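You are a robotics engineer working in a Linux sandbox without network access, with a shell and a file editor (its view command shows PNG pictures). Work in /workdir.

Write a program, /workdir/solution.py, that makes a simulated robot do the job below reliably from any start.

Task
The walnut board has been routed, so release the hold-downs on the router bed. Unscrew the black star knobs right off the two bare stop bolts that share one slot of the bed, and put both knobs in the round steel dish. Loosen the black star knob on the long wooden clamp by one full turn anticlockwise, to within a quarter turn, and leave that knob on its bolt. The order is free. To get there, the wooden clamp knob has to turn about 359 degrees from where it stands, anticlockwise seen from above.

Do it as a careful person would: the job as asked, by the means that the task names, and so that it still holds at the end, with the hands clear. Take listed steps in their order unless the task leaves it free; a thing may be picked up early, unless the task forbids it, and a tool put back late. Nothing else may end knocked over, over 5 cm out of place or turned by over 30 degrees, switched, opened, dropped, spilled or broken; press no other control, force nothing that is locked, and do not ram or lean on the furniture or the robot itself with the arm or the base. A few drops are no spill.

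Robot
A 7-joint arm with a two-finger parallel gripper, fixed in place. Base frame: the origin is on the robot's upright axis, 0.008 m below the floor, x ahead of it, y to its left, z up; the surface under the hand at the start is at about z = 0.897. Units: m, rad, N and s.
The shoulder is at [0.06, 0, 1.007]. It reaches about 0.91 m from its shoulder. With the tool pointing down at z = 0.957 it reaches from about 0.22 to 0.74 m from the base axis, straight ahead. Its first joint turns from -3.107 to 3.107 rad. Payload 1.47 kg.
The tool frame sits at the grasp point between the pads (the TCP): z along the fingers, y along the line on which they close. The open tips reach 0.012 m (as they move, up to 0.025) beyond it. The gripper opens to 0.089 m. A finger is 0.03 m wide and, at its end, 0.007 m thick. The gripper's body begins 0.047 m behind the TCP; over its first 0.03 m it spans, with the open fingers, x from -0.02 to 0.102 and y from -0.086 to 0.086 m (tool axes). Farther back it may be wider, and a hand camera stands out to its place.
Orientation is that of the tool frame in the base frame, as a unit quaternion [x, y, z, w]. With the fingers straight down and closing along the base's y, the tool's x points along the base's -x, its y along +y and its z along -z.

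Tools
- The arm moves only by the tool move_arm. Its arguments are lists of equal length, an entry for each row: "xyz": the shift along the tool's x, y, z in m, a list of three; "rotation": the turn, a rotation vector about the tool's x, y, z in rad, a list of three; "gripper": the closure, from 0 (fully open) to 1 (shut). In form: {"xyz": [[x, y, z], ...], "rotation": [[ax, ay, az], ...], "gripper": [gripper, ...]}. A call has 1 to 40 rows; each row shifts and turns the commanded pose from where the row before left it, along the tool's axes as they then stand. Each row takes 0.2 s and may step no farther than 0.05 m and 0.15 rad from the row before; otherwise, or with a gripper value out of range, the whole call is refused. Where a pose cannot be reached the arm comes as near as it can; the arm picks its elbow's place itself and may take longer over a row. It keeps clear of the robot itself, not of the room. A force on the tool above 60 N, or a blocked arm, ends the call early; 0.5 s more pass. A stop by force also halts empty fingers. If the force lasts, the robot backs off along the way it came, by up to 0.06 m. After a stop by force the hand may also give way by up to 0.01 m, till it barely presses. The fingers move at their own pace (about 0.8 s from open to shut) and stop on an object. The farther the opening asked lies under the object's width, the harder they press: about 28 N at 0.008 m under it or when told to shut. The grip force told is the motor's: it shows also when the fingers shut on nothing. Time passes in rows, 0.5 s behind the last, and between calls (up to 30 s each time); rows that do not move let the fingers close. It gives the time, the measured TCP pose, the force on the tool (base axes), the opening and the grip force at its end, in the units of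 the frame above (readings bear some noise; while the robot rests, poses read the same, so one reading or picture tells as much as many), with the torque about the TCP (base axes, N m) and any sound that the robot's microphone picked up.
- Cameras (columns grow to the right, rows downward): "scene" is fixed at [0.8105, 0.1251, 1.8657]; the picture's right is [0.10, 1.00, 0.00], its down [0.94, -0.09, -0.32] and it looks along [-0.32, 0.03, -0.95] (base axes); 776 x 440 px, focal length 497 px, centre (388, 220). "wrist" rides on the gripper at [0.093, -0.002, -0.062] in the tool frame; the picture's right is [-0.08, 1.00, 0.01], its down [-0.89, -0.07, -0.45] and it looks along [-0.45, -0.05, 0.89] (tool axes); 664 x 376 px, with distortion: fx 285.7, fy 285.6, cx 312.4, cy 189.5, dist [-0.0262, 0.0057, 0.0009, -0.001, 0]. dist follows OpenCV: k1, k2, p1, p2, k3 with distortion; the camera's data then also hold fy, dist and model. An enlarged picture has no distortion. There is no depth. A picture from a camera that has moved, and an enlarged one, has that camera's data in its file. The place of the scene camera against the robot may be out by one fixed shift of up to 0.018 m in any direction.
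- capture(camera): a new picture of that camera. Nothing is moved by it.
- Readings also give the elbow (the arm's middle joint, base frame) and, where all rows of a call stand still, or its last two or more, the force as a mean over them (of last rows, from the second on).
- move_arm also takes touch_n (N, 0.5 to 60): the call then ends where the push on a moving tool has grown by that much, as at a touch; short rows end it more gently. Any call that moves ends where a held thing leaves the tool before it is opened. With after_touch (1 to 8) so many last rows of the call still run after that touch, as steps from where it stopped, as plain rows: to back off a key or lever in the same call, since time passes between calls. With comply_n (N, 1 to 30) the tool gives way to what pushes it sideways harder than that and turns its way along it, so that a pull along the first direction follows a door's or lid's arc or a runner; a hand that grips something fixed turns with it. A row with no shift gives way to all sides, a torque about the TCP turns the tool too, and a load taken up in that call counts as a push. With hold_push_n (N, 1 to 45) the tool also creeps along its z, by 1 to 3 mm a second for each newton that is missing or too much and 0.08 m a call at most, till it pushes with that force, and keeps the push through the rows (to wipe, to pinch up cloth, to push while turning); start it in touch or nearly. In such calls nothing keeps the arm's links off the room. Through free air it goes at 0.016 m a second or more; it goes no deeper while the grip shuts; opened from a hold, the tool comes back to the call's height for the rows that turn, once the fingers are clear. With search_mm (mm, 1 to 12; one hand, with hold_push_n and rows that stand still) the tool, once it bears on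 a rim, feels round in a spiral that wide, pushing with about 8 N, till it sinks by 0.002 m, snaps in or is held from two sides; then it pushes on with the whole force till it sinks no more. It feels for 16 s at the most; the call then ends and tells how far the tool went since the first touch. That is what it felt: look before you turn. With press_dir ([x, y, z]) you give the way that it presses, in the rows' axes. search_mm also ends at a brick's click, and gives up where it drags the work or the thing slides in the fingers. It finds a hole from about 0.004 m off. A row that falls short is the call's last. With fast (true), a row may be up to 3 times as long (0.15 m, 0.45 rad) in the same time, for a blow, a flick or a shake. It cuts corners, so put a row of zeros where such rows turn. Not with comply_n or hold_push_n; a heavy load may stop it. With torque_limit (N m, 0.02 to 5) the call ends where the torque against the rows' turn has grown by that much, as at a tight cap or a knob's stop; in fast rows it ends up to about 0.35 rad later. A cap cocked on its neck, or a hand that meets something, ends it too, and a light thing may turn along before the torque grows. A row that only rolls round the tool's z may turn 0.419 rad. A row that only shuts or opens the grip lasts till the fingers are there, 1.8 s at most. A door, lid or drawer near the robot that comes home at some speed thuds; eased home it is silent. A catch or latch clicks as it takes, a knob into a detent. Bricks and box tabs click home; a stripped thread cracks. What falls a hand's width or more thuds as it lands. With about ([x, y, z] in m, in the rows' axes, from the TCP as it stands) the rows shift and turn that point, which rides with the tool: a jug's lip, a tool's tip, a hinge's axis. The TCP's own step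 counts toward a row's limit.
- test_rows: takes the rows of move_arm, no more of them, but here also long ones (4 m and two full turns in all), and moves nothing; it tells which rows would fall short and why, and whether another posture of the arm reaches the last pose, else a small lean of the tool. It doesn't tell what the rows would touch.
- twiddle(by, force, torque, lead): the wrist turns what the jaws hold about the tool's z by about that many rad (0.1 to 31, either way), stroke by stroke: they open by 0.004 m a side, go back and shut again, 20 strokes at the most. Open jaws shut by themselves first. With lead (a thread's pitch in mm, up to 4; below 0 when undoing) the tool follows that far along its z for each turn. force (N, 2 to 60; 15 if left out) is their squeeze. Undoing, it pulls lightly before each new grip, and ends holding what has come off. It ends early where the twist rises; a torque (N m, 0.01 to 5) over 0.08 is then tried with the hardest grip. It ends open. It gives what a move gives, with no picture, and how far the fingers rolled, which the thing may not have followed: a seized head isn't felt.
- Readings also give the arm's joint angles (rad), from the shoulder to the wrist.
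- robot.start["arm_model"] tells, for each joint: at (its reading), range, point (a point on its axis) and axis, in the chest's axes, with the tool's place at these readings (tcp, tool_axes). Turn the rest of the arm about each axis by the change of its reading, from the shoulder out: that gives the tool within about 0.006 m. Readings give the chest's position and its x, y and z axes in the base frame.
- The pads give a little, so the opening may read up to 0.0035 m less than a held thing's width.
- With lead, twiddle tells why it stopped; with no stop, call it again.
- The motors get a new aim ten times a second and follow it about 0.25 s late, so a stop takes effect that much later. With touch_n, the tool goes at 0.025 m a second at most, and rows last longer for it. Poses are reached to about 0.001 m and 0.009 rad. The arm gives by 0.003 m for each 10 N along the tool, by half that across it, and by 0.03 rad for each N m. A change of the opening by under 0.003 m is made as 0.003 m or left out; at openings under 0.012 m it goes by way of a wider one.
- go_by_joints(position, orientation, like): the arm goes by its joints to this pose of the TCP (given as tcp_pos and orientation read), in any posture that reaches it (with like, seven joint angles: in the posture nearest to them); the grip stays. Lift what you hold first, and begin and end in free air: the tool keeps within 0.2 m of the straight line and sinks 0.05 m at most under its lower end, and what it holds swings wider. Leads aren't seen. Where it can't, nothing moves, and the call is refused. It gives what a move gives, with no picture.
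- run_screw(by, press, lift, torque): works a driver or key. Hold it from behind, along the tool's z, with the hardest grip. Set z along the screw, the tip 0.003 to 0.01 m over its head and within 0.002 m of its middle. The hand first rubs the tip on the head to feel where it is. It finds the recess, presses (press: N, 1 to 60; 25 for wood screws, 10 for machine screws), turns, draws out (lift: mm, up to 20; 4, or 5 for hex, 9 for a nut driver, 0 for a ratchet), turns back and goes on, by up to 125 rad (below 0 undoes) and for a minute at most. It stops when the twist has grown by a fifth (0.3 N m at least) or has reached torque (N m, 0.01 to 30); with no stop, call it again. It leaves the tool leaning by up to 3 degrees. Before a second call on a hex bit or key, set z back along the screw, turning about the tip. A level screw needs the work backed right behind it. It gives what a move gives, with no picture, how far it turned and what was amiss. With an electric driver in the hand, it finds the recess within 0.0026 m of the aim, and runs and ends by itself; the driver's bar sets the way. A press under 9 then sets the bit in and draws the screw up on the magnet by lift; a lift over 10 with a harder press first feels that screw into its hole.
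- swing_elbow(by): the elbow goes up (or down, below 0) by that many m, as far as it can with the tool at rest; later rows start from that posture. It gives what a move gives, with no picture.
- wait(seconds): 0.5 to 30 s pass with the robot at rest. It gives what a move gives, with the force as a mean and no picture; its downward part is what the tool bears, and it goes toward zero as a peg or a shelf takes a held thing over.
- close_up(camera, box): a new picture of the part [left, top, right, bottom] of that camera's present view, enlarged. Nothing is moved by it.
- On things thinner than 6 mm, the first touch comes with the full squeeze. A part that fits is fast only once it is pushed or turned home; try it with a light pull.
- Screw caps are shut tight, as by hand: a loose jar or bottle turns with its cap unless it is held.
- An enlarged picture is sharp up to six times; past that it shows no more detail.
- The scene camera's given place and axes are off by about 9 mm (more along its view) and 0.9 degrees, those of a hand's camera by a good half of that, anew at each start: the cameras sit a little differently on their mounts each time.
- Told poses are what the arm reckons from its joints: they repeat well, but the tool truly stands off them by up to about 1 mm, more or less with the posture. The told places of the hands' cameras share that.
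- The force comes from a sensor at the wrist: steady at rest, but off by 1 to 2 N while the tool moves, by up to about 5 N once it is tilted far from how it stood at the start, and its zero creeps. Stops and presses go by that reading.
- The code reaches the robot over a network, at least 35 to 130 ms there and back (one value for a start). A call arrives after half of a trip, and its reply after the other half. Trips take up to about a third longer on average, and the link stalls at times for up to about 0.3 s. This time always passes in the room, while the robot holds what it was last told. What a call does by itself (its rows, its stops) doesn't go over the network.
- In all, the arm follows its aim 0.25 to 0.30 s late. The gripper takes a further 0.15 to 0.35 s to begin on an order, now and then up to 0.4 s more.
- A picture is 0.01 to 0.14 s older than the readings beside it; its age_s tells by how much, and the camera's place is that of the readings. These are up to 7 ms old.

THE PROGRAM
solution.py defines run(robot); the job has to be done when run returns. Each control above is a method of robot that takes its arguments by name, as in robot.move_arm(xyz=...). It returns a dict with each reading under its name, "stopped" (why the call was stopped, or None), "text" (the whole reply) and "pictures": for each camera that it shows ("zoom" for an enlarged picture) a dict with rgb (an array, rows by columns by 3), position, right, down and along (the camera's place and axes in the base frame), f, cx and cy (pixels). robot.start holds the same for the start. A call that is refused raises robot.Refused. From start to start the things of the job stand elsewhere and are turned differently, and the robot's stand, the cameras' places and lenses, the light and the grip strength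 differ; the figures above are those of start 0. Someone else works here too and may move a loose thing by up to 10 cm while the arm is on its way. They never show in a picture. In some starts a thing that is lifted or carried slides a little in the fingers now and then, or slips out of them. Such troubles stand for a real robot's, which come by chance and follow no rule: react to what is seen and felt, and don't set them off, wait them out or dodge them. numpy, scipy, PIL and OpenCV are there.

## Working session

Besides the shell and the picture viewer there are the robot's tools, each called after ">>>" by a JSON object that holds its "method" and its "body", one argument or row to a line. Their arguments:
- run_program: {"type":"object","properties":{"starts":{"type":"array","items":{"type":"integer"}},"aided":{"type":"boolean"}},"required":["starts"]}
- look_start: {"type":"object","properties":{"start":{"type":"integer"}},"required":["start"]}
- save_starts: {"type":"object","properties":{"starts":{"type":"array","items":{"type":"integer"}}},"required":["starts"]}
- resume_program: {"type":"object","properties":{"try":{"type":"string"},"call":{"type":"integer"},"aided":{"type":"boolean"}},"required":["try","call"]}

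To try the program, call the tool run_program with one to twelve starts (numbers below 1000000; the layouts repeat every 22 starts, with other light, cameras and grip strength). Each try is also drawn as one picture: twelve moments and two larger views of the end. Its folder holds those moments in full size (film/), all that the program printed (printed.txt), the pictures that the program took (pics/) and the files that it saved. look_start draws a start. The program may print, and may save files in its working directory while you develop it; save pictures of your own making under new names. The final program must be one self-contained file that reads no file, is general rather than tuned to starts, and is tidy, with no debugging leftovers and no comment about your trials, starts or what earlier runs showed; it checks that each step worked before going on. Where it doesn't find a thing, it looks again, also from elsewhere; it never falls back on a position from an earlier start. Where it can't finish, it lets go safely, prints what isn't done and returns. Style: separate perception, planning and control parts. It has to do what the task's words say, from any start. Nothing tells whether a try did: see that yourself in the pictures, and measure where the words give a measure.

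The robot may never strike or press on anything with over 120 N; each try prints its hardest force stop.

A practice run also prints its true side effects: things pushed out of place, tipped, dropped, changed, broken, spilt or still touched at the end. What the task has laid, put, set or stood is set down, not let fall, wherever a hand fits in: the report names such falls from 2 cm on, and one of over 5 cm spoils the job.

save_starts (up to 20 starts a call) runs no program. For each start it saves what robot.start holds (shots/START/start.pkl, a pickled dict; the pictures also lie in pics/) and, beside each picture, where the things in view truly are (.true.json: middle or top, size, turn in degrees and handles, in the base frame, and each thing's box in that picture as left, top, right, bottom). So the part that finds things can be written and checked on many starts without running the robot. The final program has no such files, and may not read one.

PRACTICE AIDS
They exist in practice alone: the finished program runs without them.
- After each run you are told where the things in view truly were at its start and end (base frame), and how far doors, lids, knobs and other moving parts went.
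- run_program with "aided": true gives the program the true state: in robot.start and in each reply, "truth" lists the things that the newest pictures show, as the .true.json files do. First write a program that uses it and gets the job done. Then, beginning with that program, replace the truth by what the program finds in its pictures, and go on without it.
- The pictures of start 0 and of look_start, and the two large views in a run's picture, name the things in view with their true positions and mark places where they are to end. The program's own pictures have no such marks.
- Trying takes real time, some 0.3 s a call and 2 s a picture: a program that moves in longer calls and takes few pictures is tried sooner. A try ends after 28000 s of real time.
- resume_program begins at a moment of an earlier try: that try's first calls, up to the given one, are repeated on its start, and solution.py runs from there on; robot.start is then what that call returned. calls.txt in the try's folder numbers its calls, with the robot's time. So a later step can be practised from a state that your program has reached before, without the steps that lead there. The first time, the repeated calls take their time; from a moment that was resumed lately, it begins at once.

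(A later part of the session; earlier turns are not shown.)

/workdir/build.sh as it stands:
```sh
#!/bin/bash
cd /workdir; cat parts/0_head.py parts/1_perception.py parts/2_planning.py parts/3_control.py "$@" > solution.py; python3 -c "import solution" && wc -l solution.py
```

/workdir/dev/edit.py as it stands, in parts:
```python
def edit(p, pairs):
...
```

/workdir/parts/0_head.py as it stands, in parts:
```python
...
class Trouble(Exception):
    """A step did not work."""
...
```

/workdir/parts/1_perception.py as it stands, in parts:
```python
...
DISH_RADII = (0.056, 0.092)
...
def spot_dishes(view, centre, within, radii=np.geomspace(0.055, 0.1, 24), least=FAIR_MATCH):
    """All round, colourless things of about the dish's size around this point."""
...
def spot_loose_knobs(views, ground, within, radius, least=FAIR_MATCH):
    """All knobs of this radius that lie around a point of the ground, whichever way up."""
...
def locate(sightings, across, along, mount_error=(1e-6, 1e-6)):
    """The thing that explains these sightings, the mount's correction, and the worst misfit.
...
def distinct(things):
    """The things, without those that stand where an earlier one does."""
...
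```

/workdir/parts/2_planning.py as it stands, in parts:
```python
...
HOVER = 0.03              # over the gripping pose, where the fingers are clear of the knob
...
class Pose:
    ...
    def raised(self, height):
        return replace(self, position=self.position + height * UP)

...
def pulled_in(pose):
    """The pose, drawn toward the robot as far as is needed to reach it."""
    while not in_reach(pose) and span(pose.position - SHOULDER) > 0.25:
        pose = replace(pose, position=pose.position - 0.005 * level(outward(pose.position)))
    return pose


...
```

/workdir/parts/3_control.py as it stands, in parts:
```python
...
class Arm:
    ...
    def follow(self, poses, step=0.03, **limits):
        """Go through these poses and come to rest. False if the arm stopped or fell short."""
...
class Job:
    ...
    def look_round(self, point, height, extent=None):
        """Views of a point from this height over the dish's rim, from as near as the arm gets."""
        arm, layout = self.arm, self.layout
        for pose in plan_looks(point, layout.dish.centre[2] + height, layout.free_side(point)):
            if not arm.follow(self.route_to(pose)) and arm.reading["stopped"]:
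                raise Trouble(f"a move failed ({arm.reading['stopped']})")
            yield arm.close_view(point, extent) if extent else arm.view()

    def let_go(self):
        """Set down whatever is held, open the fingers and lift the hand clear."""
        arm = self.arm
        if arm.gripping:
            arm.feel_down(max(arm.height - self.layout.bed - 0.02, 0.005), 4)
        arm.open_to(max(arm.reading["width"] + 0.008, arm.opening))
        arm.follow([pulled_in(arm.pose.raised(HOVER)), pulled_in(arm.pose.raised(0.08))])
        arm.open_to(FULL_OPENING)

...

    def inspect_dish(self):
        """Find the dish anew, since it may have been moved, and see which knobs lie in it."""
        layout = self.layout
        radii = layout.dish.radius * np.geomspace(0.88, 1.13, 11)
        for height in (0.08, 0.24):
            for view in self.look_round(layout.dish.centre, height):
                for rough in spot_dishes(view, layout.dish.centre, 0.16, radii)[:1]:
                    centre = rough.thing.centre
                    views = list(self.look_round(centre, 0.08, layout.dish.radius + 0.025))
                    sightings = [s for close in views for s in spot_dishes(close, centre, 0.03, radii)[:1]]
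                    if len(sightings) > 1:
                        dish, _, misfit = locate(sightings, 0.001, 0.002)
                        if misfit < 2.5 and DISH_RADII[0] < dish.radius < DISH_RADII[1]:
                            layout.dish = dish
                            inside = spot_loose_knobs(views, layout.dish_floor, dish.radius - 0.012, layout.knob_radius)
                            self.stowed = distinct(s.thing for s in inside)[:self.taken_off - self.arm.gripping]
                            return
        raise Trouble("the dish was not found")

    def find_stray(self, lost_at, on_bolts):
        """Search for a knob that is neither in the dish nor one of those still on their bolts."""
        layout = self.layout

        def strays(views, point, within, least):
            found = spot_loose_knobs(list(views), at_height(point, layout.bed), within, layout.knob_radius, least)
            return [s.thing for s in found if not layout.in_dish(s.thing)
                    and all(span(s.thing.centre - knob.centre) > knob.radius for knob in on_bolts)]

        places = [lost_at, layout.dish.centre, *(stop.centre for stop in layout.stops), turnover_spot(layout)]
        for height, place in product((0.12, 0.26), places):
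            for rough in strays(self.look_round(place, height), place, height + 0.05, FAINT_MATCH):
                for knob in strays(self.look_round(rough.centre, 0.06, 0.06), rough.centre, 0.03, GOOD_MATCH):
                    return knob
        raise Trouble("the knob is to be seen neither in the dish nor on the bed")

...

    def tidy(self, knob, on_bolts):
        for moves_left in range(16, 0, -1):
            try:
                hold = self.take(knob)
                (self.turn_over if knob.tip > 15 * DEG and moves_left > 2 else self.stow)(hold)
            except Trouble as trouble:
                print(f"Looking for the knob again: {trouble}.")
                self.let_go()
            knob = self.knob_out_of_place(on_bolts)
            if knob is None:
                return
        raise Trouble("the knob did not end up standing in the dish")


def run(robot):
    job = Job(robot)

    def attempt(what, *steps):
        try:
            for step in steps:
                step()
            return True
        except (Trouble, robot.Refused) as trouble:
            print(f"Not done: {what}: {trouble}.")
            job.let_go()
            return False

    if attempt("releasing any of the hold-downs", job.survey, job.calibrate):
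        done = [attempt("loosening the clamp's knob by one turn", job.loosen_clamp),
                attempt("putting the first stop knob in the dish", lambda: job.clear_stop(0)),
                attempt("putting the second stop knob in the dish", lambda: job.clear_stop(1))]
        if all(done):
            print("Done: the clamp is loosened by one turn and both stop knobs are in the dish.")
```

```bash
cd /workdir; cat dev/log.py; cat dev/edit.py; cat dev/short.sh dev/show.sh; ls runs | tail -30
```

```text
# ---------------- development logging ----------------
def _f(x):
    if isinstance(x, Thing): return f"[{x.centre[0]:.4f} {x.centre[1]:.4f} {x.centre[2]:.4f} R{x.radius*1e3:.1f} ph{x.phase/DEG:.0f}" + (f" tip{x.tip/DEG:.0f}]" if x.tip else "]")
    if isinstance(x, Sighting): return f"{x.score:.2f}{_f(x.thing)}"
    if isinstance(x, Sector): return f"S({x.first/DEG:.0f},{x.last/DEG:.0f},{x.lean/DEG:.0f})"
    if isinstance(x, Layout): return _f(x.stops + [x.clamp, x.dish])
    if isinstance(x, (list, tuple)): return ' '.join(map(_f, x))
    if isinstance(x, np.ndarray): return str(np.round(x, 4).tolist())
    if isinstance(x, (float, np.floating)): return f"{x:.3f}"
    if isinstance(x, Hold): return 'hold'
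    return str(x)
_L = []; _A = []
def _log(*a): _L.append(f"{_A[-1].reading['time_s']:.0f} " + ' '.join(map(_f, a)))
def _wrap(owner, name, extra=lambda *a, **k: ''):
    get, put = (owner.get, owner.__setitem__) if isinstance(owner, dict) else (lambda n: getattr(owner, n, None), lambda n, v: setattr(owner, n, v))
    f = get(name)
    if f is None: return
    def g(*a, **k):
        try: r = f(*a, **k)
        except Trouble as t:
            _log(name, 'TROUBLE', t); raise
        _log(name, r, extra(*a, **k)); return r
    put(name, g)
_init = Arm.__init__
def _i(s, robot): _A.append(s); _init(s, robot)
Arm.__init__ = _i
def _st(s, *a, **k):
    r = s.reading
    return f"p{r['tcp_pos']} e{np.round((r['tcp_pos']-s.pose.position)*1e3,1).tolist()} h{s.pose.heading/DEG:.0f} l{s.pose.lean/DEG:.0f} F{r['wrist_force']} T{r['torque'][2]} w{r['width']}/{s.opening:.4f} ff{r['finger_force']} j{r['joint angles']} {k or ''} {r['stopped'] or ''} " + ' '.join(l for l in r['text'].split('\n') if 'sound' in l or 'hear' in l or 'reach' in l or 'clear' in l)
_wrap(Arm, 'follow', _st); _wrap(Arm, 'swing_to', _st); _wrap(Arm, 'grip', lambda s,p,w: [p.position, f'h{p.heading/DEG:.0f} l{p.lean/DEG:.0f} w{w:.4f}', str(s.reading['width'])]); _wrap(Arm, 'put_down', lambda s,p: [p.position, f'h{p.heading/DEG:.0f} l{p.lean/DEG:.0f}']); _wrap(Arm, 'lift_elbow', lambda s: str(s.reading['joint angles'][:3]))
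for _n in ('spot_dishes', 'spot_knobs', 'spot_loose_knobs', 'plan_sector', 'gather'): _wrap(globals(), _n)
_wrap(Job, 'survey', lambda s: s.layout)
_wrap(Job, 'calibrate', lambda s, *a, **k: [s.layout, s.arm.mount])
_wrap(Job, 'inspect_dish', lambda s, *a: [s.layout.dish, 'stowed', s.stowed])
for _n in ('sight_closely', 'measure', 'turn_over', 'stow', 'knob_out_of_place', 'find_stray', 'stroke', 'release_and_check', 'comes_off', 'turn_knob', 'find_dish', 'loosen_clamp', 'take', 'set_down', 'let_go', 'pick_up'): _wrap(Job, _n)
_run = run
def run(robot):
    try: _run(robot)
    finally: open('log.txt', 'w').write('\n'.join(_L))
def edit(p, pairs):
    s=open(p).read()
    for a,b in pairs:
        if isinstance(a,tuple):
            i=s.index(a[0]);j=s.index(a[1],i) if a[1] else len(s)
            s=s[:i]+b+s[j:]
        else:
            assert s.count(a)==1,(a,s.count(a)); s=s.replace(a,b)
    open(p,'w').write(s)
#!/bin/bash
/workdir/dev/show.sh "$@" | grep -v -e knob_out -e 'touch' -e 'knobs  $' -e 'TRUTH$' | sed -E 's/ knob d/ D/; s/spot_loose_knobs/L/; s/(\] [0-9.]+\[[^]]*\]).*/\1/; s/ a move failed//; s/ yaw[-0-9.]+ D/ D/; s/ tilt0 yaw/ y/; s/(grip|put_down) (True|False) \[[^]]*\]/\1 \2/;s/ F\[.*ff[0-9.]+//;s/stopped in row//' | cut -c1-150
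#!/bin/bash
# usage: show.sh run from [to]
awk -v a=$2 -v b=${3:-99999} '$1>=a && $1<=b' /workdir/runs/$1/log.txt | grep -v -e ' follow True' -e lift_elbow -e spot_dishes -e plan_sector -e comes_off.False -e ' stroke ' -e release_and -e ' None $' -e 'take hold' -e find_stray..0 -e inspect_dish.None | sed -E 's/ j\[[^]]*\]//; s/; the commanded pose.*//; s/e\[0.0, 0.0, 0.0\]//; s/the force on the tool changed by as much as was asked/touch/; s/\{.step[^}]*\}//; s/ R2[0-9.]+//g' | cut -c1-200
003_start3
004_start4
005_start4
006_start13
006_start17
006_start3
006_start5
007_start47
007_start48
009_start48
010_start48
011_start48
012_start48
013_start48
014_start48
015_start48
015_start49
015_start54
015_start56
016_start56
017_start56
018_start56
019_start56
019_start78
020_start1
021_start2
022_start3
```

```bash
cd /workdir; cat > /tmp/e1.py <<'EOF'
exec(open('dev/edit.py').read())
edit('parts/3_control.py', [
(('    def inspect_dish(self):', '    def find_stray('), '''    def sight_dish(self, views, point, within):
        """The best sighting of the dish around this point, from each view that shows it."""
        radii = self.layout.dish.radius * np.geomspace(0.88, 1.13, 11)
        return (sighting for view in views for sighting in spot_dishes(view, point, within, radii)[:1])

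    def inspect_dish(self):
        """Find the dish anew, since it may have been moved, and see which knobs lie in it."""
        layout, last_seen = self.layout, self.layout.dish.centre
        wide_views = (view for height in (0.08, 0.24) for view in self.look_round(last_seen, height))
        for rough in self.sight_dish(wide_views, last_seen, 0.16):
            views = list(self.look_round(rough.thing.centre, 0.08, layout.dish.radius + 0.025))
            sightings = list(self.sight_dish(views, rough.thing.centre, 0.03))
            if len(sightings) < 2:
                continue
            dish, _, misfit = locate(sightings, 0.001, 0.002)
            if misfit < 2.5 and DISH_RADII[0] < dish.radius < DISH_RADII[1]:
                layout.dish = dish
                inside = spot_loose_knobs(views, layout.dish_floor, dish.radius - 0.012, layout.knob_radius)
                self.stowed = distinct(s.thing for s in inside)[:self.taken_off - self.arm.gripping]
                return
        raise Trouble("the dish was not found")

'''),
('''    def tidy(self, knob, on_bolts):
''', '''    def tidy(self, knob, on_bolts):
        """Move this knob, and then any that is seen to be out of place, until none is."""
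'''),
('''        arm.follow([pulled_in(arm.pose.raised(HOVER)), pulled_in(arm.pose.raised(0.08))])
''', '''        arm.follow([pulled_in(arm.pose.raised(HOVER)), pulled_in(arm.pose.raised(0.08))])
'''),
('''        if all(done):
            print(''', '''        job.let_go()
        if all(done):
            print('''),
])
EOF
python3 /tmp/e1.py; ./build.sh dev/log.py; awk 'length>120 {print FILENAME": "FNR}' parts/*.py
```

```text
1200 solution.py
```

>>> {"method": "run_program", "body": {
  "starts": [66,67,68,69,70,71]
}}

```text
start 66: the program ran to its end; ended at 727 s after 410 calls; force stops 0; side effects: none; picture: runs/023_start66/film.png
truly, at the start (base frame, m): knob dish middle [0.649, -0.166, 0.919], turned 180.0 degrees; wooden clamp knob middle [0.535, 0.413, 0.962], turned to -127.2 degrees (shut -180.0, open 1800.0); computer mouse middle [0.211, 0.276, 0.915], turned -81.0 degrees; primary mouse button middle [0.228, 0.251, 0.92], slid to -0.0 (shut 0.0, open 0.002); scroll wheel middle [0.215, 0.249, 0.92], turned to 0.0 degrees (shut 0.0, open 360.0); secondary mouse button middle [0.202, 0.247, 0.92], slid to -0.0 (shut 0.0, open 0.002); jog wheel middle [0.393, 0.379, 0.948], turned to 0.0 degrees (shut 0.0, open 360.0); axis selector dial middle [0.427, 0.438, 0.948], turned to -15.0 degrees (shut -45.0, open 45.0); step selector dial middle [0.451, 0.414, 0.948], turned to 0.0 degrees (shut -35.0, open 35.0); jog pendant middle [0.433, 0.42, 0.917], turned -45.0 degrees; brass setting block middle [0.385, 0.5, 0.908], turned -50.0 degrees; emergency stop button middle [0.471, 0.458, 0.957], slid to 0.0 (shut 0.0, open 0.005)
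truly, at the end (base frame, m): front stop bolt middle [0.608, 0.063, 0.905], slid to -0.4657 (shut -0.474, open 0.99); knob dish middle [0.649, -0.166, 0.919], turned 180.0 degrees; rear stop bolt middle [0.717, 0.154, 0.905], slid to -0.6421 (shut -0.793, open 0.671); wooden clamp knob middle [0.535, 0.413, 0.964], turned to 233.0 degrees (shut -180.0, open 1800.0); front stop knob middle [0.638, -0.137, 0.924], turned 53.0 degrees; rear stop knob middle [0.661, -0.197, 0.924], turned 9.0 degrees; glue bottle middle [0.835, -0.028, 0.988], turned -134.0 degrees; seat slat middle [0.89, -0.125, 0.903], turned 16.0 degrees; seat slat middle [0.961, -0.197, 0.915], turned 18.0 degrees; seat slat middle [0.957, -0.195, 0.903], turned 15.0 degrees
truly, parts that move: wooden clamp knob turns from -180 (shut) to 1800 (open) degrees: -127.2 at the start, -127.2 to 233.1 on the way, 233 at the end; primary mouse button slides from 0 (shut) to 2 (open) mm: -0 at the start, -0 to -0 on the way, -0 at the end; scroll wheel turns from 0 (shut) to 360 (open) degrees: 0 at the start, 0 to 0 on the way, 0 at the end; secondary mouse button slides from 0 (shut) to 2 (open) mm: -0 at the start, -0 to -0 on the way, -0 at the end; jog wheel turns from 0 (shut) to 360 (open) degrees: 0 at the start, 0 to 0 on the way, 0 at the end; axis selector dial turns from -45 (shut) to 45 (open) degrees: -15 at the start, -15 to -15 on the way, -15 at the end; step selector dial turns from -35 (shut) to 35 (open) degrees: 0 at the start, 0 to 0 on the way, 0 at the end; emergency stop button slides from 0 (shut) to 5 (open) mm: 0 at the start, 0 to 0 on the way, 0 at the end
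Done: the clamp is loosened by one turn and both stop knobs are in the dish.

start 67: the program ran to its end; ended at 611 s after 331 calls; force stops 0; side effects: none; picture: runs/023_start67/film.png
truly, at the start (base frame, m): front stop bolt middle [0.538, 0.191, 0.84], slid to -0.4365 (shut -0.444, open 0.928); knob dish middle [0.597, -0.01, 0.854], turned 118.0 degrees; rear stop bolt middle [0.634, 0.284, 0.84], slid to -0.6015 (shut -0.743, open 0.63); wooden clamp knob middle [0.448, 0.514, 0.893], turned to -128.1 degrees (shut -180.0, open 1800.0); jog wheel middle [0.317, 0.473, 0.88], turned to 0.0 degrees (shut 0.0, open 360.0); primary mouse button middle [0.191, 0.349, 0.853], slid to -0.0 (shut 0.0, open 0.001); step selector dial middle [0.37, 0.509, 0.88], turned to 0.0 degrees (shut -35.0, open 35.0); secondary mouse button middle [0.176, 0.329, 0.853], slid to -0.0 (shut 0.0, open 0.001); front stop knob middle [0.537, 0.192, 0.858], turned -46.0 degrees; axis selector dial middle [0.346, 0.531, 0.88], turned to -15.0 degrees (shut -45.0, open 45.0); jog pendant middle [0.352, 0.514, 0.851], turned -41.0 degrees; emergency stop button middle [0.386, 0.552, 0.888], slid to 0.0 (shut 0.0, open 0.004); computer mouse middle [0.163, 0.355, 0.849], turned -38.0 degrees; rear stop knob middle [0.635, 0.284, 0.858], turned -46.0 degrees; wooden clamp arm middle [0.468, 0.529, 0.849], turned to 0.0 degrees (shut 0.0, open 80.0); brass setting block middle [0.302, 0.586, 0.842], turned -46.0 degrees
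truly, at the end (base frame, m): front stop bolt middle [0.538, 0.191, 0.84], slid to -0.4363 (shut -0.444, open 0.928); knob dish middle [0.597, -0.01, 0.854], turned 118.0 degrees; rear stop bolt middle [0.635, 0.284, 0.84], slid to -0.6007 (shut -0.743, open 0.63); wooden clamp knob middle [0.448, 0.514, 0.894], turned to 232.1 degrees (shut -180.0, open 1800.0); front stop knob middle [0.584, 0.015, 0.859], turned 21.0 degrees; rear stop knob middle [0.609, -0.038, 0.859], turned 14.0 degrees; glue bottle middle [0.782, 0.135, 0.917], turned 71.0 degrees; brush cup middle [0.782, -0.202, 0.881], turned -78.0 degrees; seat slat middle [0.861, 0.027, 0.838], turned 46.0 degrees; seat slat middle [0.906, -0.024, 0.849], turned 45.0 degrees; seat slat middle [0.902, -0.024, 0.838], turned 42.0 degrees; eraser middle [0.871, 0.155, 0.838], turned -95.0 degrees; spiral bit middle [0.881, -0.182, 0.838], turned -1.0 degrees
truly, parts that move: front stop bolt slides from -444 (shut) to 928 (open) mm: -436.5 at the start, -437.5 to -435.3 on the way, -436.3 at the end; rear stop bolt slides from -743 (shut) to 630 (open) mm: -601.5 at the start, -602.6 to -600.6 on the way, -600.7 at the end; wooden clamp knob turns from -180 (shut) to 1800 (open) degrees: -128.1 at the start, -128.1 to 232.1 on the way, 232.1 at the end; jog wheel turns from 0 (shut) to 360 (open) degrees: 0 at the start, 0 to 0 on the way, 0 at the end; primary mouse button slides from 0 (shut) to 1 (open) mm: -0 at the start, -0 to -0 on the way, -0 at the end; step selector dial turns from -35 (shut) to 35 (open) degrees: 0 at the start, 0 to 0 on the way, 0 at the end; secondary mouse button slides from 0 (shut) to 1 (open) mm: -0 at the start, -0 to -0 on the way, -0 at the end; axis selector dial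 turns from -45 (shut) to 45 (open) degrees: -15 at the start, -15 to -15 on the way, -15 at the end
Done: the clamp is loosened by one turn and both stop knobs are in the dish.

start 68: the program ran to its end; ended at 612 s after 328 calls; force stops 0; side effects: none; picture: runs/023_start68/film.png
truly, at the start (base frame, m): front stop bolt middle [0.595, 0.113, 0.835], slid to -0.4332 (shut -0.441, open 0.921); knob dish middle [0.63, -0.108, 0.848], turned -33.0 degrees; rear stop bolt middle [0.698, 0.195, 0.835], slid to -0.5968 (shut -0.737, open 0.625); wooden clamp knob middle [0.535, 0.44, 0.888], turned to -128.3 degrees (shut -180.0, open 1800.0); jog wheel middle [0.401, 0.412, 0.874], turned to 0.0 degrees (shut 0.0, open 360.0); axis selector dial middle [0.435, 0.465, 0.874], turned to -15.0 degrees (shut -45.0, open 45.0); step selector dial middle [0.457, 0.442, 0.874], turned to 0.0 degrees (shut -35.0, open 35.0); emergency stop button middle [0.476, 0.483, 0.883], slid to 0.0 (shut 0.0, open 0.004); jog pendant middle [0.44, 0.448, 0.846], turned -46.0 degrees; brass setting block middle [0.396, 0.524, 0.837], turned -51.0 degrees; primary mouse button middle [0.223, 0.258, 0.848], slid to -0.0 (shut 0.0, open 0.001); computer mouse middle [0.205, 0.28, 0.844], turned -75.0 degrees; scroll wheel middle [0.211, 0.255, 0.848], turned to 0.0 degrees (shut 0.0, open 360.0); secondary mouse button middle [0.199, 0.252, 0.848], slid to -0.0 (shut 0.0, open 0.001); wooden clamp arm middle [0.556, 0.453, 0.844], turned to 0.0 degrees (shut 0.0, open 80.0); pendant cord middle [0.278, 0.476, 0.695]
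truly, at the end (base frame, m): front stop bolt middle [0.595, 0.113, 0.835], slid to -0.4327 (shut -0.441, open 0.921); knob dish middle [0.63, -0.108, 0.848], turned -33.0 degrees; rear stop bolt middle [0.699, 0.196, 0.835], slid to -0.5958 (shut -0.737, open 0.625); wooden clamp knob middle [0.534, 0.439, 0.889], turned to 231.9 degrees (shut -180.0, open 1800.0); front stop knob middle [0.622, -0.081, 0.853], turned -25.0 degrees; rear stop knob middle [0.638, -0.137, 0.853], turned 5.0 degrees; brush cup middle [0.837, 0.043, 0.875], turned -158.0 degrees; seat slat middle [0.893, -0.084, 0.833], turned 45.0 degrees; seat slat middle [0.967, -0.165, 0.844], turned 44.0 degrees; seat slat middle [0.963, -0.165, 0.833], turned 41.0 degrees
truly, parts that move: front stop bolt slides from -441 (shut) to 921 (open) mm: -433.2 at the start, -434.3 to -431.7 on the way, -432.7 at the end; rear stop bolt slides from -737 (shut) to 625 (open) mm: -596.8 at the start, -597.7 to -595.4 on the way, -595.8 at the end; wooden clamp knob turns from -180 (shut) to 1800 (open) degrees: -128.3 at the start, -128.3 to 231.9 on the way, 231.9 at the end; jog wheel turns from 0 (shut) to 360 (open) degrees: 0 at the start, 0 to 0 on the way, 0 at the end; axis selector dial turns from -45 (shut) to 45 (open) degrees: -15 at the start, -15 to -15 on the way, -15 at the end; step selector dial turns from -35 (shut) to 35 (open) degrees: 0 at the start, 0 to 0 on the way, 0 at the end; emergency stop button slides from 0 (shut) to 4 (open) mm: 0 at the start, 0 to 0 on the way, 0 at the end; primary mouse button slides from 0 (shut) to 1 (open) mm: -0 at the start, -0 to -0 on the way, -0 at the end
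Done: the clamp is loosened by one turn and both stop knobs are in the dish.

start 69: the program ran to its end; ended at 720 s after 426 calls; force stops 0; side effects: none; picture: runs/023_start69/film.png
truly, at the start (base frame, m): front stop bolt middle [0.597, 0.216, 0.93], slid to -0.484 (shut -0.493, open 1.029); knob dish middle [0.722, 0.026, 0.946], turned 26.0 degrees; rear stop bolt middle [0.705, 0.317, 0.93], slid to -0.6669 (shut -0.824, open 0.698); wooden clamp knob middle [0.502, 0.575, 0.989], turned to -126.5 degrees (shut -180.0, open 1800.0); front stop knob middle [0.596, 0.217, 0.95], turned -47.0 degrees; brush cup middle [0.481, -0.015, 0.975], turned 159.0 degrees; rear stop knob middle [0.706, 0.317, 0.95], turned -47.0 degrees; jog wheel middle [0.356, 0.532, 0.974], turned to 0.0 degrees (shut 0.0, open 360.0); secondary mouse button middle [0.21, 0.397, 0.945], slid to -0.0 (shut 0.0, open 0.002); scroll wheel middle [0.214, 0.41, 0.945], turned to 0.0 degrees (shut 0.0, open 360.0); primary mouse button middle [0.217, 0.423, 0.945], slid to -0.0 (shut 0.0, open 0.002); step selector dial middle [0.415, 0.571, 0.974], turned to 0.0 degrees (shut -35.0, open 35.0); wooden clamp washer middle [0.502, 0.575, 0.952], slid to -0.0005 (shut -0.002, open 0.008); computer mouse middle [0.186, 0.417, 0.94], turned -14.0 degrees; jog pendant middle [0.396, 0.576, 0.942], turned -42.0 degrees; axis selector dial middle [0.389, 0.595, 0.974], turned to -15.0 degrees (shut -45.0, open 45.0)
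truly, at the end (base frame, m): front stop bolt middle [0.597, 0.216, 0.93], slid to -0.484 (shut -0.493, open 1.029); knob dish middle [0.722, 0.022, 0.946], turned 22.0 degrees; rear stop bolt middle [0.706, 0.317, 0.93], slid to -0.6667 (shut -0.824, open 0.698); wooden clamp knob middle [0.502, 0.574, 0.99], turned to 233.3 degrees (shut -180.0, open 1800.0); front stop knob middle [0.708, 0.042, 0.951], turned 30.0 degrees; rear stop knob middle [0.715, -0.014, 0.951], turned 14.0 degrees; brush cup middle [0.481, -0.015, 0.975], turned 159.0 degrees; glue bottle middle [0.717, -0.214, 1.016], turned 46.0 degrees; seat slat middle [0.967, 0.019, 0.928], turned 42.0 degrees; eraser middle [0.963, 0.215, 0.927], turned -88.0 degrees; seat slat middle [1.025, -0.032, 0.94], turned 42.0 degrees; seat slat middle [1.021, -0.032, 0.928], turned 39.0 degrees
truly, parts that move: front stop bolt slides from -493 (shut) to 1029 (open) mm: -484 at the start, -485.3 to -483.3 on the way, -484 at the end; rear stop bolt slides from -824 (shut) to 698 (open) mm: -666.9 at the start, -667.5 to -666.3 on the way, -666.7 at the end; wooden clamp knob turns from -180 (shut) to 1800 (open) degrees: -126.5 at the start, -126.5 to 233.3 on the way, 233.3 at the end; jog wheel turns from 0 (shut) to 360 (open) degrees: 0 at the start, 0 to 0 on the way, 0 at the end; secondary mouse button slides from 0 (shut) to 2 (open) mm: -0 at the start, -0 to -0 on the way, -0 at the end; scroll wheel turns from 0 (shut) to 360 (open) degrees: 0 at the start, 0 to 0 on the way, 0 at the end; primary mouse button slides from 0 (shut) to 2 (open) mm: -0 at the start, -0 to -0 on the way, -0 at the end; step selector dial turns from -35 (shut) to 35 (open) degrees: 0 at the start, 0 to 0 on the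 way, 0 at the end
Done: the clamp is loosened by one turn and both stop knobs are in the dish.

start 70: the program ran to its end; ended at 611 s after 331 calls; force stops 0; side effects: none; picture: runs/023_start70/film.png
truly, at the start (base frame, m): front stop bolt middle [0.547, 0.179, 0.814], slid to -0.4188 (shut -0.426, open 0.891); knob dish middle [0.61, -0.02, 0.826], turned -166.0 degrees; rear stop bolt middle [0.644, 0.263, 0.814], slid to -0.577 (shut -0.713, open 0.604); wooden clamp knob middle [0.475, 0.492, 0.865], turned to -129.2 degrees (shut -180.0, open 1800.0); front stop knob middle [0.547, 0.18, 0.832], turned -49.0 degrees; rear stop knob middle [0.645, 0.263, 0.832], turned -49.0 degrees; mineral spirits middle [0.763, -0.205, 0.92], turned -128.0 degrees; brush cup middle [0.822, 0.128, 0.854], turned -132.0 degrees; seat slat middle [0.836, 0.018, 0.812], turned 25.0 degrees; primary mouse button middle [0.235, 0.336, 0.827], slid to -0.0 (shut 0.0, open 0.001)
truly, at the end (base frame, m): front stop bolt middle [0.548, 0.179, 0.814], slid to -0.4187 (shut -0.426, open 0.891); knob dish middle [0.61, -0.02, 0.826], turned -166.0 degrees; rear stop bolt middle [0.643, 0.263, 0.814], slid to -0.5777 (shut -0.713, open 0.604); wooden clamp knob middle [0.475, 0.492, 0.867], turned to 230.7 degrees (shut -180.0, open 1800.0); rear stop knob middle [0.621, -0.045, 0.831], turned 13.0 degrees; front stop knob middle [0.598, 0.006, 0.831], turned 19.0 degrees; mineral spirits middle [0.763, -0.205, 0.92], turned -128.0 degrees; seat slat middle [0.836, 0.018, 0.812], turned 25.0 degrees; brush cup middle [0.822, 0.128, 0.854], turned -132.0 degrees; seat slat middle [0.891, -0.043, 0.823], turned 42.0 degrees; seat slat middle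 [0.887, -0.043, 0.812], turned 39.0 degrees; spiral bit middle [0.884, -0.163, 0.813], turned -93.0 degrees
truly, parts that move: front stop bolt slides from -426 (shut) to 891 (open) mm: -418.8 at the start, -420.5 to -417.8 on the way, -418.7 at the end; rear stop bolt slides from -713 (shut) to 604 (open) mm: -577 at the start, -579 to -576.3 on the way, -577.7 at the end; wooden clamp knob turns from -180 (shut) to 1800 (open) degrees: -129.2 at the start, -129.2 to 230.7 on the way, 230.7 at the end; primary mouse button slides from 0 (shut) to 1 (open) mm: -0 at the start, -0 to -0 on the way, -0 at the end; jog wheel turns from 0 (shut) to 360 (open) degrees: 0 at the start, 0 to 0 on the way, 0 at the end; secondary mouse button slides from 0 (shut) to 1 (open) mm: -0 at the start, -0 to -0 on the way, -0 at the end; step selector dial turns from -35 (shut) to 35 (open) degrees: 0 at the start, 0 to 0 on the way, 0 at the end; axis selector dial turns from -45 (shut) to 45 (open) degrees: -15 at the start, -15 to -15 on the way, -15 at the end
Done: the clamp is loosened by one turn and both stop knobs are in the dish.

start 71: the program ran to its end; ended at 634 s after 329 calls; force stops 0; side effects: none; picture: runs/023_start71/film.png
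truly, at the start (base frame, m): front stop bolt middle [0.503, 0.273, 0.833], slid to -0.4305 (shut -0.438, open 0.916); knob dish middle [0.585, 0.113, 0.844], turned -168.0 degrees; rear stop bolt middle [0.585, 0.376, 0.833], slid to -0.5932 (shut -0.733, open 0.621); wooden clamp knob middle [0.373, 0.577, 0.885], turned to -128.2 degrees (shut -180.0, open 1800.0); jog wheel middle [0.25, 0.52, 0.872], turned to 0.0 degrees (shut 0.0, open 360.0); primary mouse button middle [0.158, 0.381, 0.846], slid to -0.0 (shut 0.0, open 0.001); scroll wheel middle [0.151, 0.371, 0.846], turned to 0.0 degrees (shut 0.0, open 360.0); secondary mouse button middle [0.144, 0.361, 0.846], slid to -0.0 (shut 0.0, open 0.001); computer mouse middle [0.13, 0.386, 0.842], turned -35.0 degrees; axis selector dial middle [0.27, 0.579, 0.873], turned to -15.0 degrees (shut -45.0, open 45.0); step selector dial middle [0.297, 0.562, 0.873], turned to 0.0 degrees (shut -35.0, open 35.0); emergency stop button middle [0.307, 0.606, 0.881], slid to 0.0 (shut 0.0, open 0.004); jog pendant middle [0.279, 0.564, 0.844], turned -33.0 degrees; brass setting block middle [0.22, 0.627, 0.835], turned -38.0 degrees; wooden clamp arm middle [0.39, 0.594, 0.842], turned to 0.0 degrees (shut 0.0, open 80.0)
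truly, at the end (base frame, m): front stop bolt middle [0.503, 0.273, 0.833], slid to -0.4307 (shut -0.438, open 0.916); knob dish middle [0.585, 0.113, 0.844], turned -168.0 degrees; rear stop bolt middle [0.584, 0.375, 0.833], slid to -0.5944 (shut -0.733, open 0.621); wooden clamp knob middle [0.373, 0.576, 0.887], turned to 232.9 degrees (shut -180.0, open 1800.0); rear stop knob middle [0.601, 0.091, 0.85], turned 27.0 degrees; front stop knob middle [0.566, 0.134, 0.85], turned 35.0 degrees; lid middle [0.708, 0.282, 1.051], turned 89.0 degrees; glue bottle middle [0.605, -0.055, 0.909], turned -36.0 degrees; mineral spirits middle [0.708, 0.282, 0.942], turned 89.0 degrees; brush cup middle [0.757, -0.01, 0.873], turned 179.0 degrees; seat slat middle [0.854, 0.168, 0.831], turned 60.0 degrees; eraser middle [0.798, 0.343, 0.831], turned -24.0 degrees; seat slat middle [0.925, 0.108, 0.842], turned 55.0 degrees; seat slat middle [0.921, 0.107, 0.831], turned 52.0 degrees; wood chisel middle [0.862, 0.415, 0.836], turned -100.0 degrees
truly, parts that move: front stop bolt slides from -438 (shut) to 916 (open) mm: -430.5 at the start, -432.2 to -429.7 on the way, -430.7 at the end; rear stop bolt slides from -733 (shut) to 621 (open) mm: -593.2 at the start, -594.9 to -592.1 on the way, -594.4 at the end; wooden clamp knob turns from -180 (shut) to 1800 (open) degrees: -128.2 at the start, -128.2 to 233 on the way, 232.9 at the end; jog wheel turns from 0 (shut) to 360 (open) degrees: 0 at the start, 0 to 0 on the way, 0 at the end; primary mouse button slides from 0 (shut) to 1 (open) mm: -0 at the start, -0 to -0 on the way, -0 at the end; scroll wheel turns from 0 (shut) to 360 (open) degrees: 0 at the start, 0 to 0 on the way, 0 at the end; secondary mouse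 button slides from 0 (shut) to 1 (open) mm: -0 at the start, -0 to -0 on the way, -0 at the end; axis selector dial turns from -45 (shut) to 45 (open) degrees: -15 at the start, -15 to -15 on the way, -15 at the end
Done: the clamp is loosened by one turn and both stop knobs are in the dish.
```

```bash
cd /workdir; dev/show.sh 023_start66 0 | cut -c1-190 | tail -42; echo; dev/show.sh 023_start69 0 | cut -c1-190 | tail -45
```

```text
181 grip True [0.608, 0.0616, 0.9429] h7 l0 w0.0516 0.0526
199 grip True [0.6079, 0.0616, 0.9435] h5 l0 w0.0516 0.0526
217 grip True [0.6079, 0.0616, 0.9441] h6 l0 w0.0516 0.0526
235 grip True [0.6079, 0.0616, 0.9447] h5 l0 w0.0516 0.0526
253 grip True [0.6079, 0.0616, 0.9453] h5 l0 w0.0516 0.0526
272 grip True [0.6079, 0.0616, 0.9458] h4 l0 w0.0516 0.0526
292 grip True [0.6079, 0.0616, 0.9464] h4 l0 w0.0516 0.0526
310 grip True [0.6079, 0.0616, 0.947] h4 l0 w0.0516 0.0526
327 grip True [0.6079, 0.0616, 0.9476] h3 l0 w0.0516 0.0526
347 grip True [0.6079, 0.0616, 0.9482] h3 l0 w0.0516 0.0526
354 comes_off True 
354 turn_knob [0.6078 0.0631 0.9378 ph1641] 
365 follow False p[0.6402, -0.1351, 0.9425]  h109 l0 F[-0.3, -0.3, 0.3] T-0.01 w0.0526/0.0396 ff24.4  stopped in row 22: touch
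368 put_down True [0.6394, -0.135, 0.9401] h109 l0
379 spot_loose_knobs 0.70[0.6383 -0.1353 0.9311 ph18] 
398 sight_closely 0.82[0.7169 0.1544 0.9329 ph32] 0.80[0.7172 0.1550 0.9329 ph32] 0.77[0.7174 0.1549 0.9321 ph32] 0.78[0.7170 0.1547 0.9319 ph33] 0.82[0.7165 0.1544 0.9319 ph32] 
398 measure [0.7168 0.1546 0.9318 ph32] 
403 grip True [0.7157, 0.1534, 0.9428] h-22 l3 w0.0515 0.0526
417 grip True [0.7157, 0.1534, 0.943] h-21 l3 w0.0515 0.0526
432 grip True [0.7157, 0.1534, 0.9433] h-21 l3 w0.0515 0.0526
446 grip True [0.7158, 0.1534, 0.9436] h-20 l3 w0.0515 0.0526
462 grip True [0.7157, 0.1534, 0.9439] h-21 l3 w0.0515 0.0526
476 grip True [0.7158, 0.1534, 0.9442] h-20 l3 w0.0515 0.0526
491 grip True [0.7158, 0.1534, 0.9445] h-21 l3 w0.0515 0.0526
506 grip True [0.7158, 0.1534, 0.9448] h-20 l3 w0.0515 0.0526
520 grip True [0.7157, 0.1534, 0.9451] h-21 l3 w0.0515 0.0526
537 grip True [0.7157, 0.1534, 0.9454] h-21 l3 w0.0515 0.0526
552 grip True [0.7158, 0.1534, 0.9457] h-20 l3 w0.0515 0.0526
566 grip True [0.7157, 0.1534, 0.946] h-22 l3 w0.0515 0.0526
581 grip True [0.7158, 0.1534, 0.9463] h-20 l3 w0.0515 0.0526
596 grip True [0.7157, 0.1534, 0.9466] h-21 l3 w0.0515 0.0526
611 grip True [0.7157, 0.1534, 0.9469] h-21 l3 w0.0515 0.0526
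626 grip True [0.7158, 0.1534, 0.9472] h-20 l3 w0.0515 0.0526
641 grip True [0.7157, 0.1534, 0.9475] h-22 l3 w0.0515 0.0526
655 grip True [0.7158, 0.1534, 0.9478] h-20 l3 w0.0515 0.0526
671 grip True [0.7157, 0.1534, 0.9481] h-21 l3 w0.0515 0.0526
686 grip True [0.7157, 0.1534, 0.9484] h-21 l3 w0.0515 0.0526
691 comes_off True 
691 turn_knob [0.7168 0.1546 0.9377 ph1473] 
703 follow False p[0.6613, -0.1965, 0.9364]  h109 l3 F[0.0, -0.5, 0.1] T0.01 w0.0523/0.0395 ff25.4  stopped in row 24: touch
707 put_down True [0.6605, -0.1958, 0.9401] h109 l3
718 spot_loose_knobs 0.67[0.6378 -0.1354 0.9309 ph19] 0.50[0.6600 -0.1978 0.9307 ph19] 

158 measure [0.5972 0.2157 0.9544 ph63] 
163 grip True [0.5961, 0.2168, 0.9654] h45 l0 w0.0537 0.0548
182 grip True [0.5965, 0.2171, 0.9659] h24 l0 w0.0537 0.0548
199 grip True [0.5966, 0.2171, 0.9665] h23 l0 w0.0537 0.0548
217 grip True [0.5966, 0.2171, 0.9671] h21 l0 w0.0537 0.0548
235 grip True [0.5966, 0.2171, 0.9677] h22 l0 w0.0537 0.0548
253 grip True [0.5966, 0.2171, 0.9684] h22 l0 w0.0537 0.0548
270 grip True [0.5966, 0.2171, 0.969] h22 l0 w0.0537 0.0548
288 grip True [0.5966, 0.2171, 0.9696] h21 l0 w0.0537 0.0548
306 grip True [0.5966, 0.2171, 0.9702] h22 l0 w0.0537 0.0548
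325 grip True [0.5966, 0.2171, 0.9708] h22 l0 w0.0537 0.0548
342 grip True [0.5966, 0.2171, 0.9714] h22 l0 w0.0537 0.0548
350 comes_off True 
350 turn_knob [0.5972 0.2157 0.9610 ph1624] 
359 follow False p[0.7019, 0.049, 0.9733]  h127 l0 F[0.4, 0.1, -0.2] T-0.01 w0.0548/0.0417 ff20.3  stopped in row 20: touch
362 put_down True [0.7014, 0.0492, 0.9644] h127 l0
373 spot_loose_knobs 0.75[0.7070 0.0458 0.9558 ph-0] 
391 sight_closely 0.84[0.7074 0.3161 0.9596 ph35] 0.84[0.7058 0.3191 0.9596 ph36] 0.81[0.7048 0.3152 0.9505 ph34] 0.81[0.7044 0.3160 0.9525 ph35] 0.83[0.7049 0.3167 0.9535 ph35] 
391 measure [0.7054 0.3167 0.9537 ph35] 
397 grip True [0.7017, 0.3172, 0.9642] h17 l18 w0.0540 0.0548
410 grip True [0.7022, 0.3187, 0.9644] h-7 l18 w0.0540 0.0548
424 grip True [0.7023, 0.3188, 0.9647] h-9 l18 w0.0540 0.0548
438 grip True [0.7022, 0.3187, 0.965] h-7 l18 w0.0540 0.0548
453 grip True [0.7023, 0.3188, 0.9653] h-8 l18 w0.0540 0.0548
467 grip True [0.7023, 0.3188, 0.9656] h-8 l18 w0.0540 0.0548
481 grip True [0.7023, 0.3188, 0.9659] h-8 l18 w0.0540 0.0552
496 grip True [0.7023, 0.3188, 0.9662] h-10 l18 w0.0540 0.0548
510 grip True [0.7022, 0.3187, 0.9666] h-8 l18 w0.0540 0.0548
524 grip True [0.7022, 0.3187, 0.9669] h-8 l18 w0.0540 0.0548
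538 grip True [0.7023, 0.3188, 0.9672] h-8 l18 w0.0540 0.0548
552 grip True [0.7023, 0.3188, 0.9675] h-8 l18 w0.0540 0.0548
566 grip True [0.7022, 0.3187, 0.9678] h-8 l18 w0.0540 0.0548
580 grip True [0.7023, 0.3188, 0.9681] h-9 l18 w0.0540 0.0548
594 grip True [0.7022, 0.3187, 0.9684] h-8 l18 w0.0540 0.0548
607 grip True [0.7023, 0.3188, 0.9687] h-8 l18 w0.0540 0.0548
622 grip True [0.7023, 0.3188, 0.969] h-8 l18 w0.0540 0.0548
636 grip True [0.7023, 0.3188, 0.9693] h-9 l18 w0.0540 0.0548
651 grip True [0.7022, 0.3187, 0.9697] h-7 l18 w0.0540 0.0548
665 grip True [0.7022, 0.3187, 0.97] h-8 l18 w0.0540 0.0548
679 grip True [0.7023, 0.3188, 0.9703] h-8 l18 w0.0540 0.0548
684 comes_off True 
684 turn_knob [0.7054 0.3167 0.9601 ph1522] 
696 follow False p[0.7125, -0.0138, 0.9631]  h77 l18 F[0.4, 1.3, 0.6] T-0.01 w0.0543/0.0420 ff20.1  stopped in row 23: touch
699 put_down True [0.7123, -0.0138, 0.9638] h77 l18
711 spot_loose_knobs 0.63[0.7088 0.0421 0.9555 ph-4] 0.45[0.7138 -0.0145 0.9548 ph24] 
```

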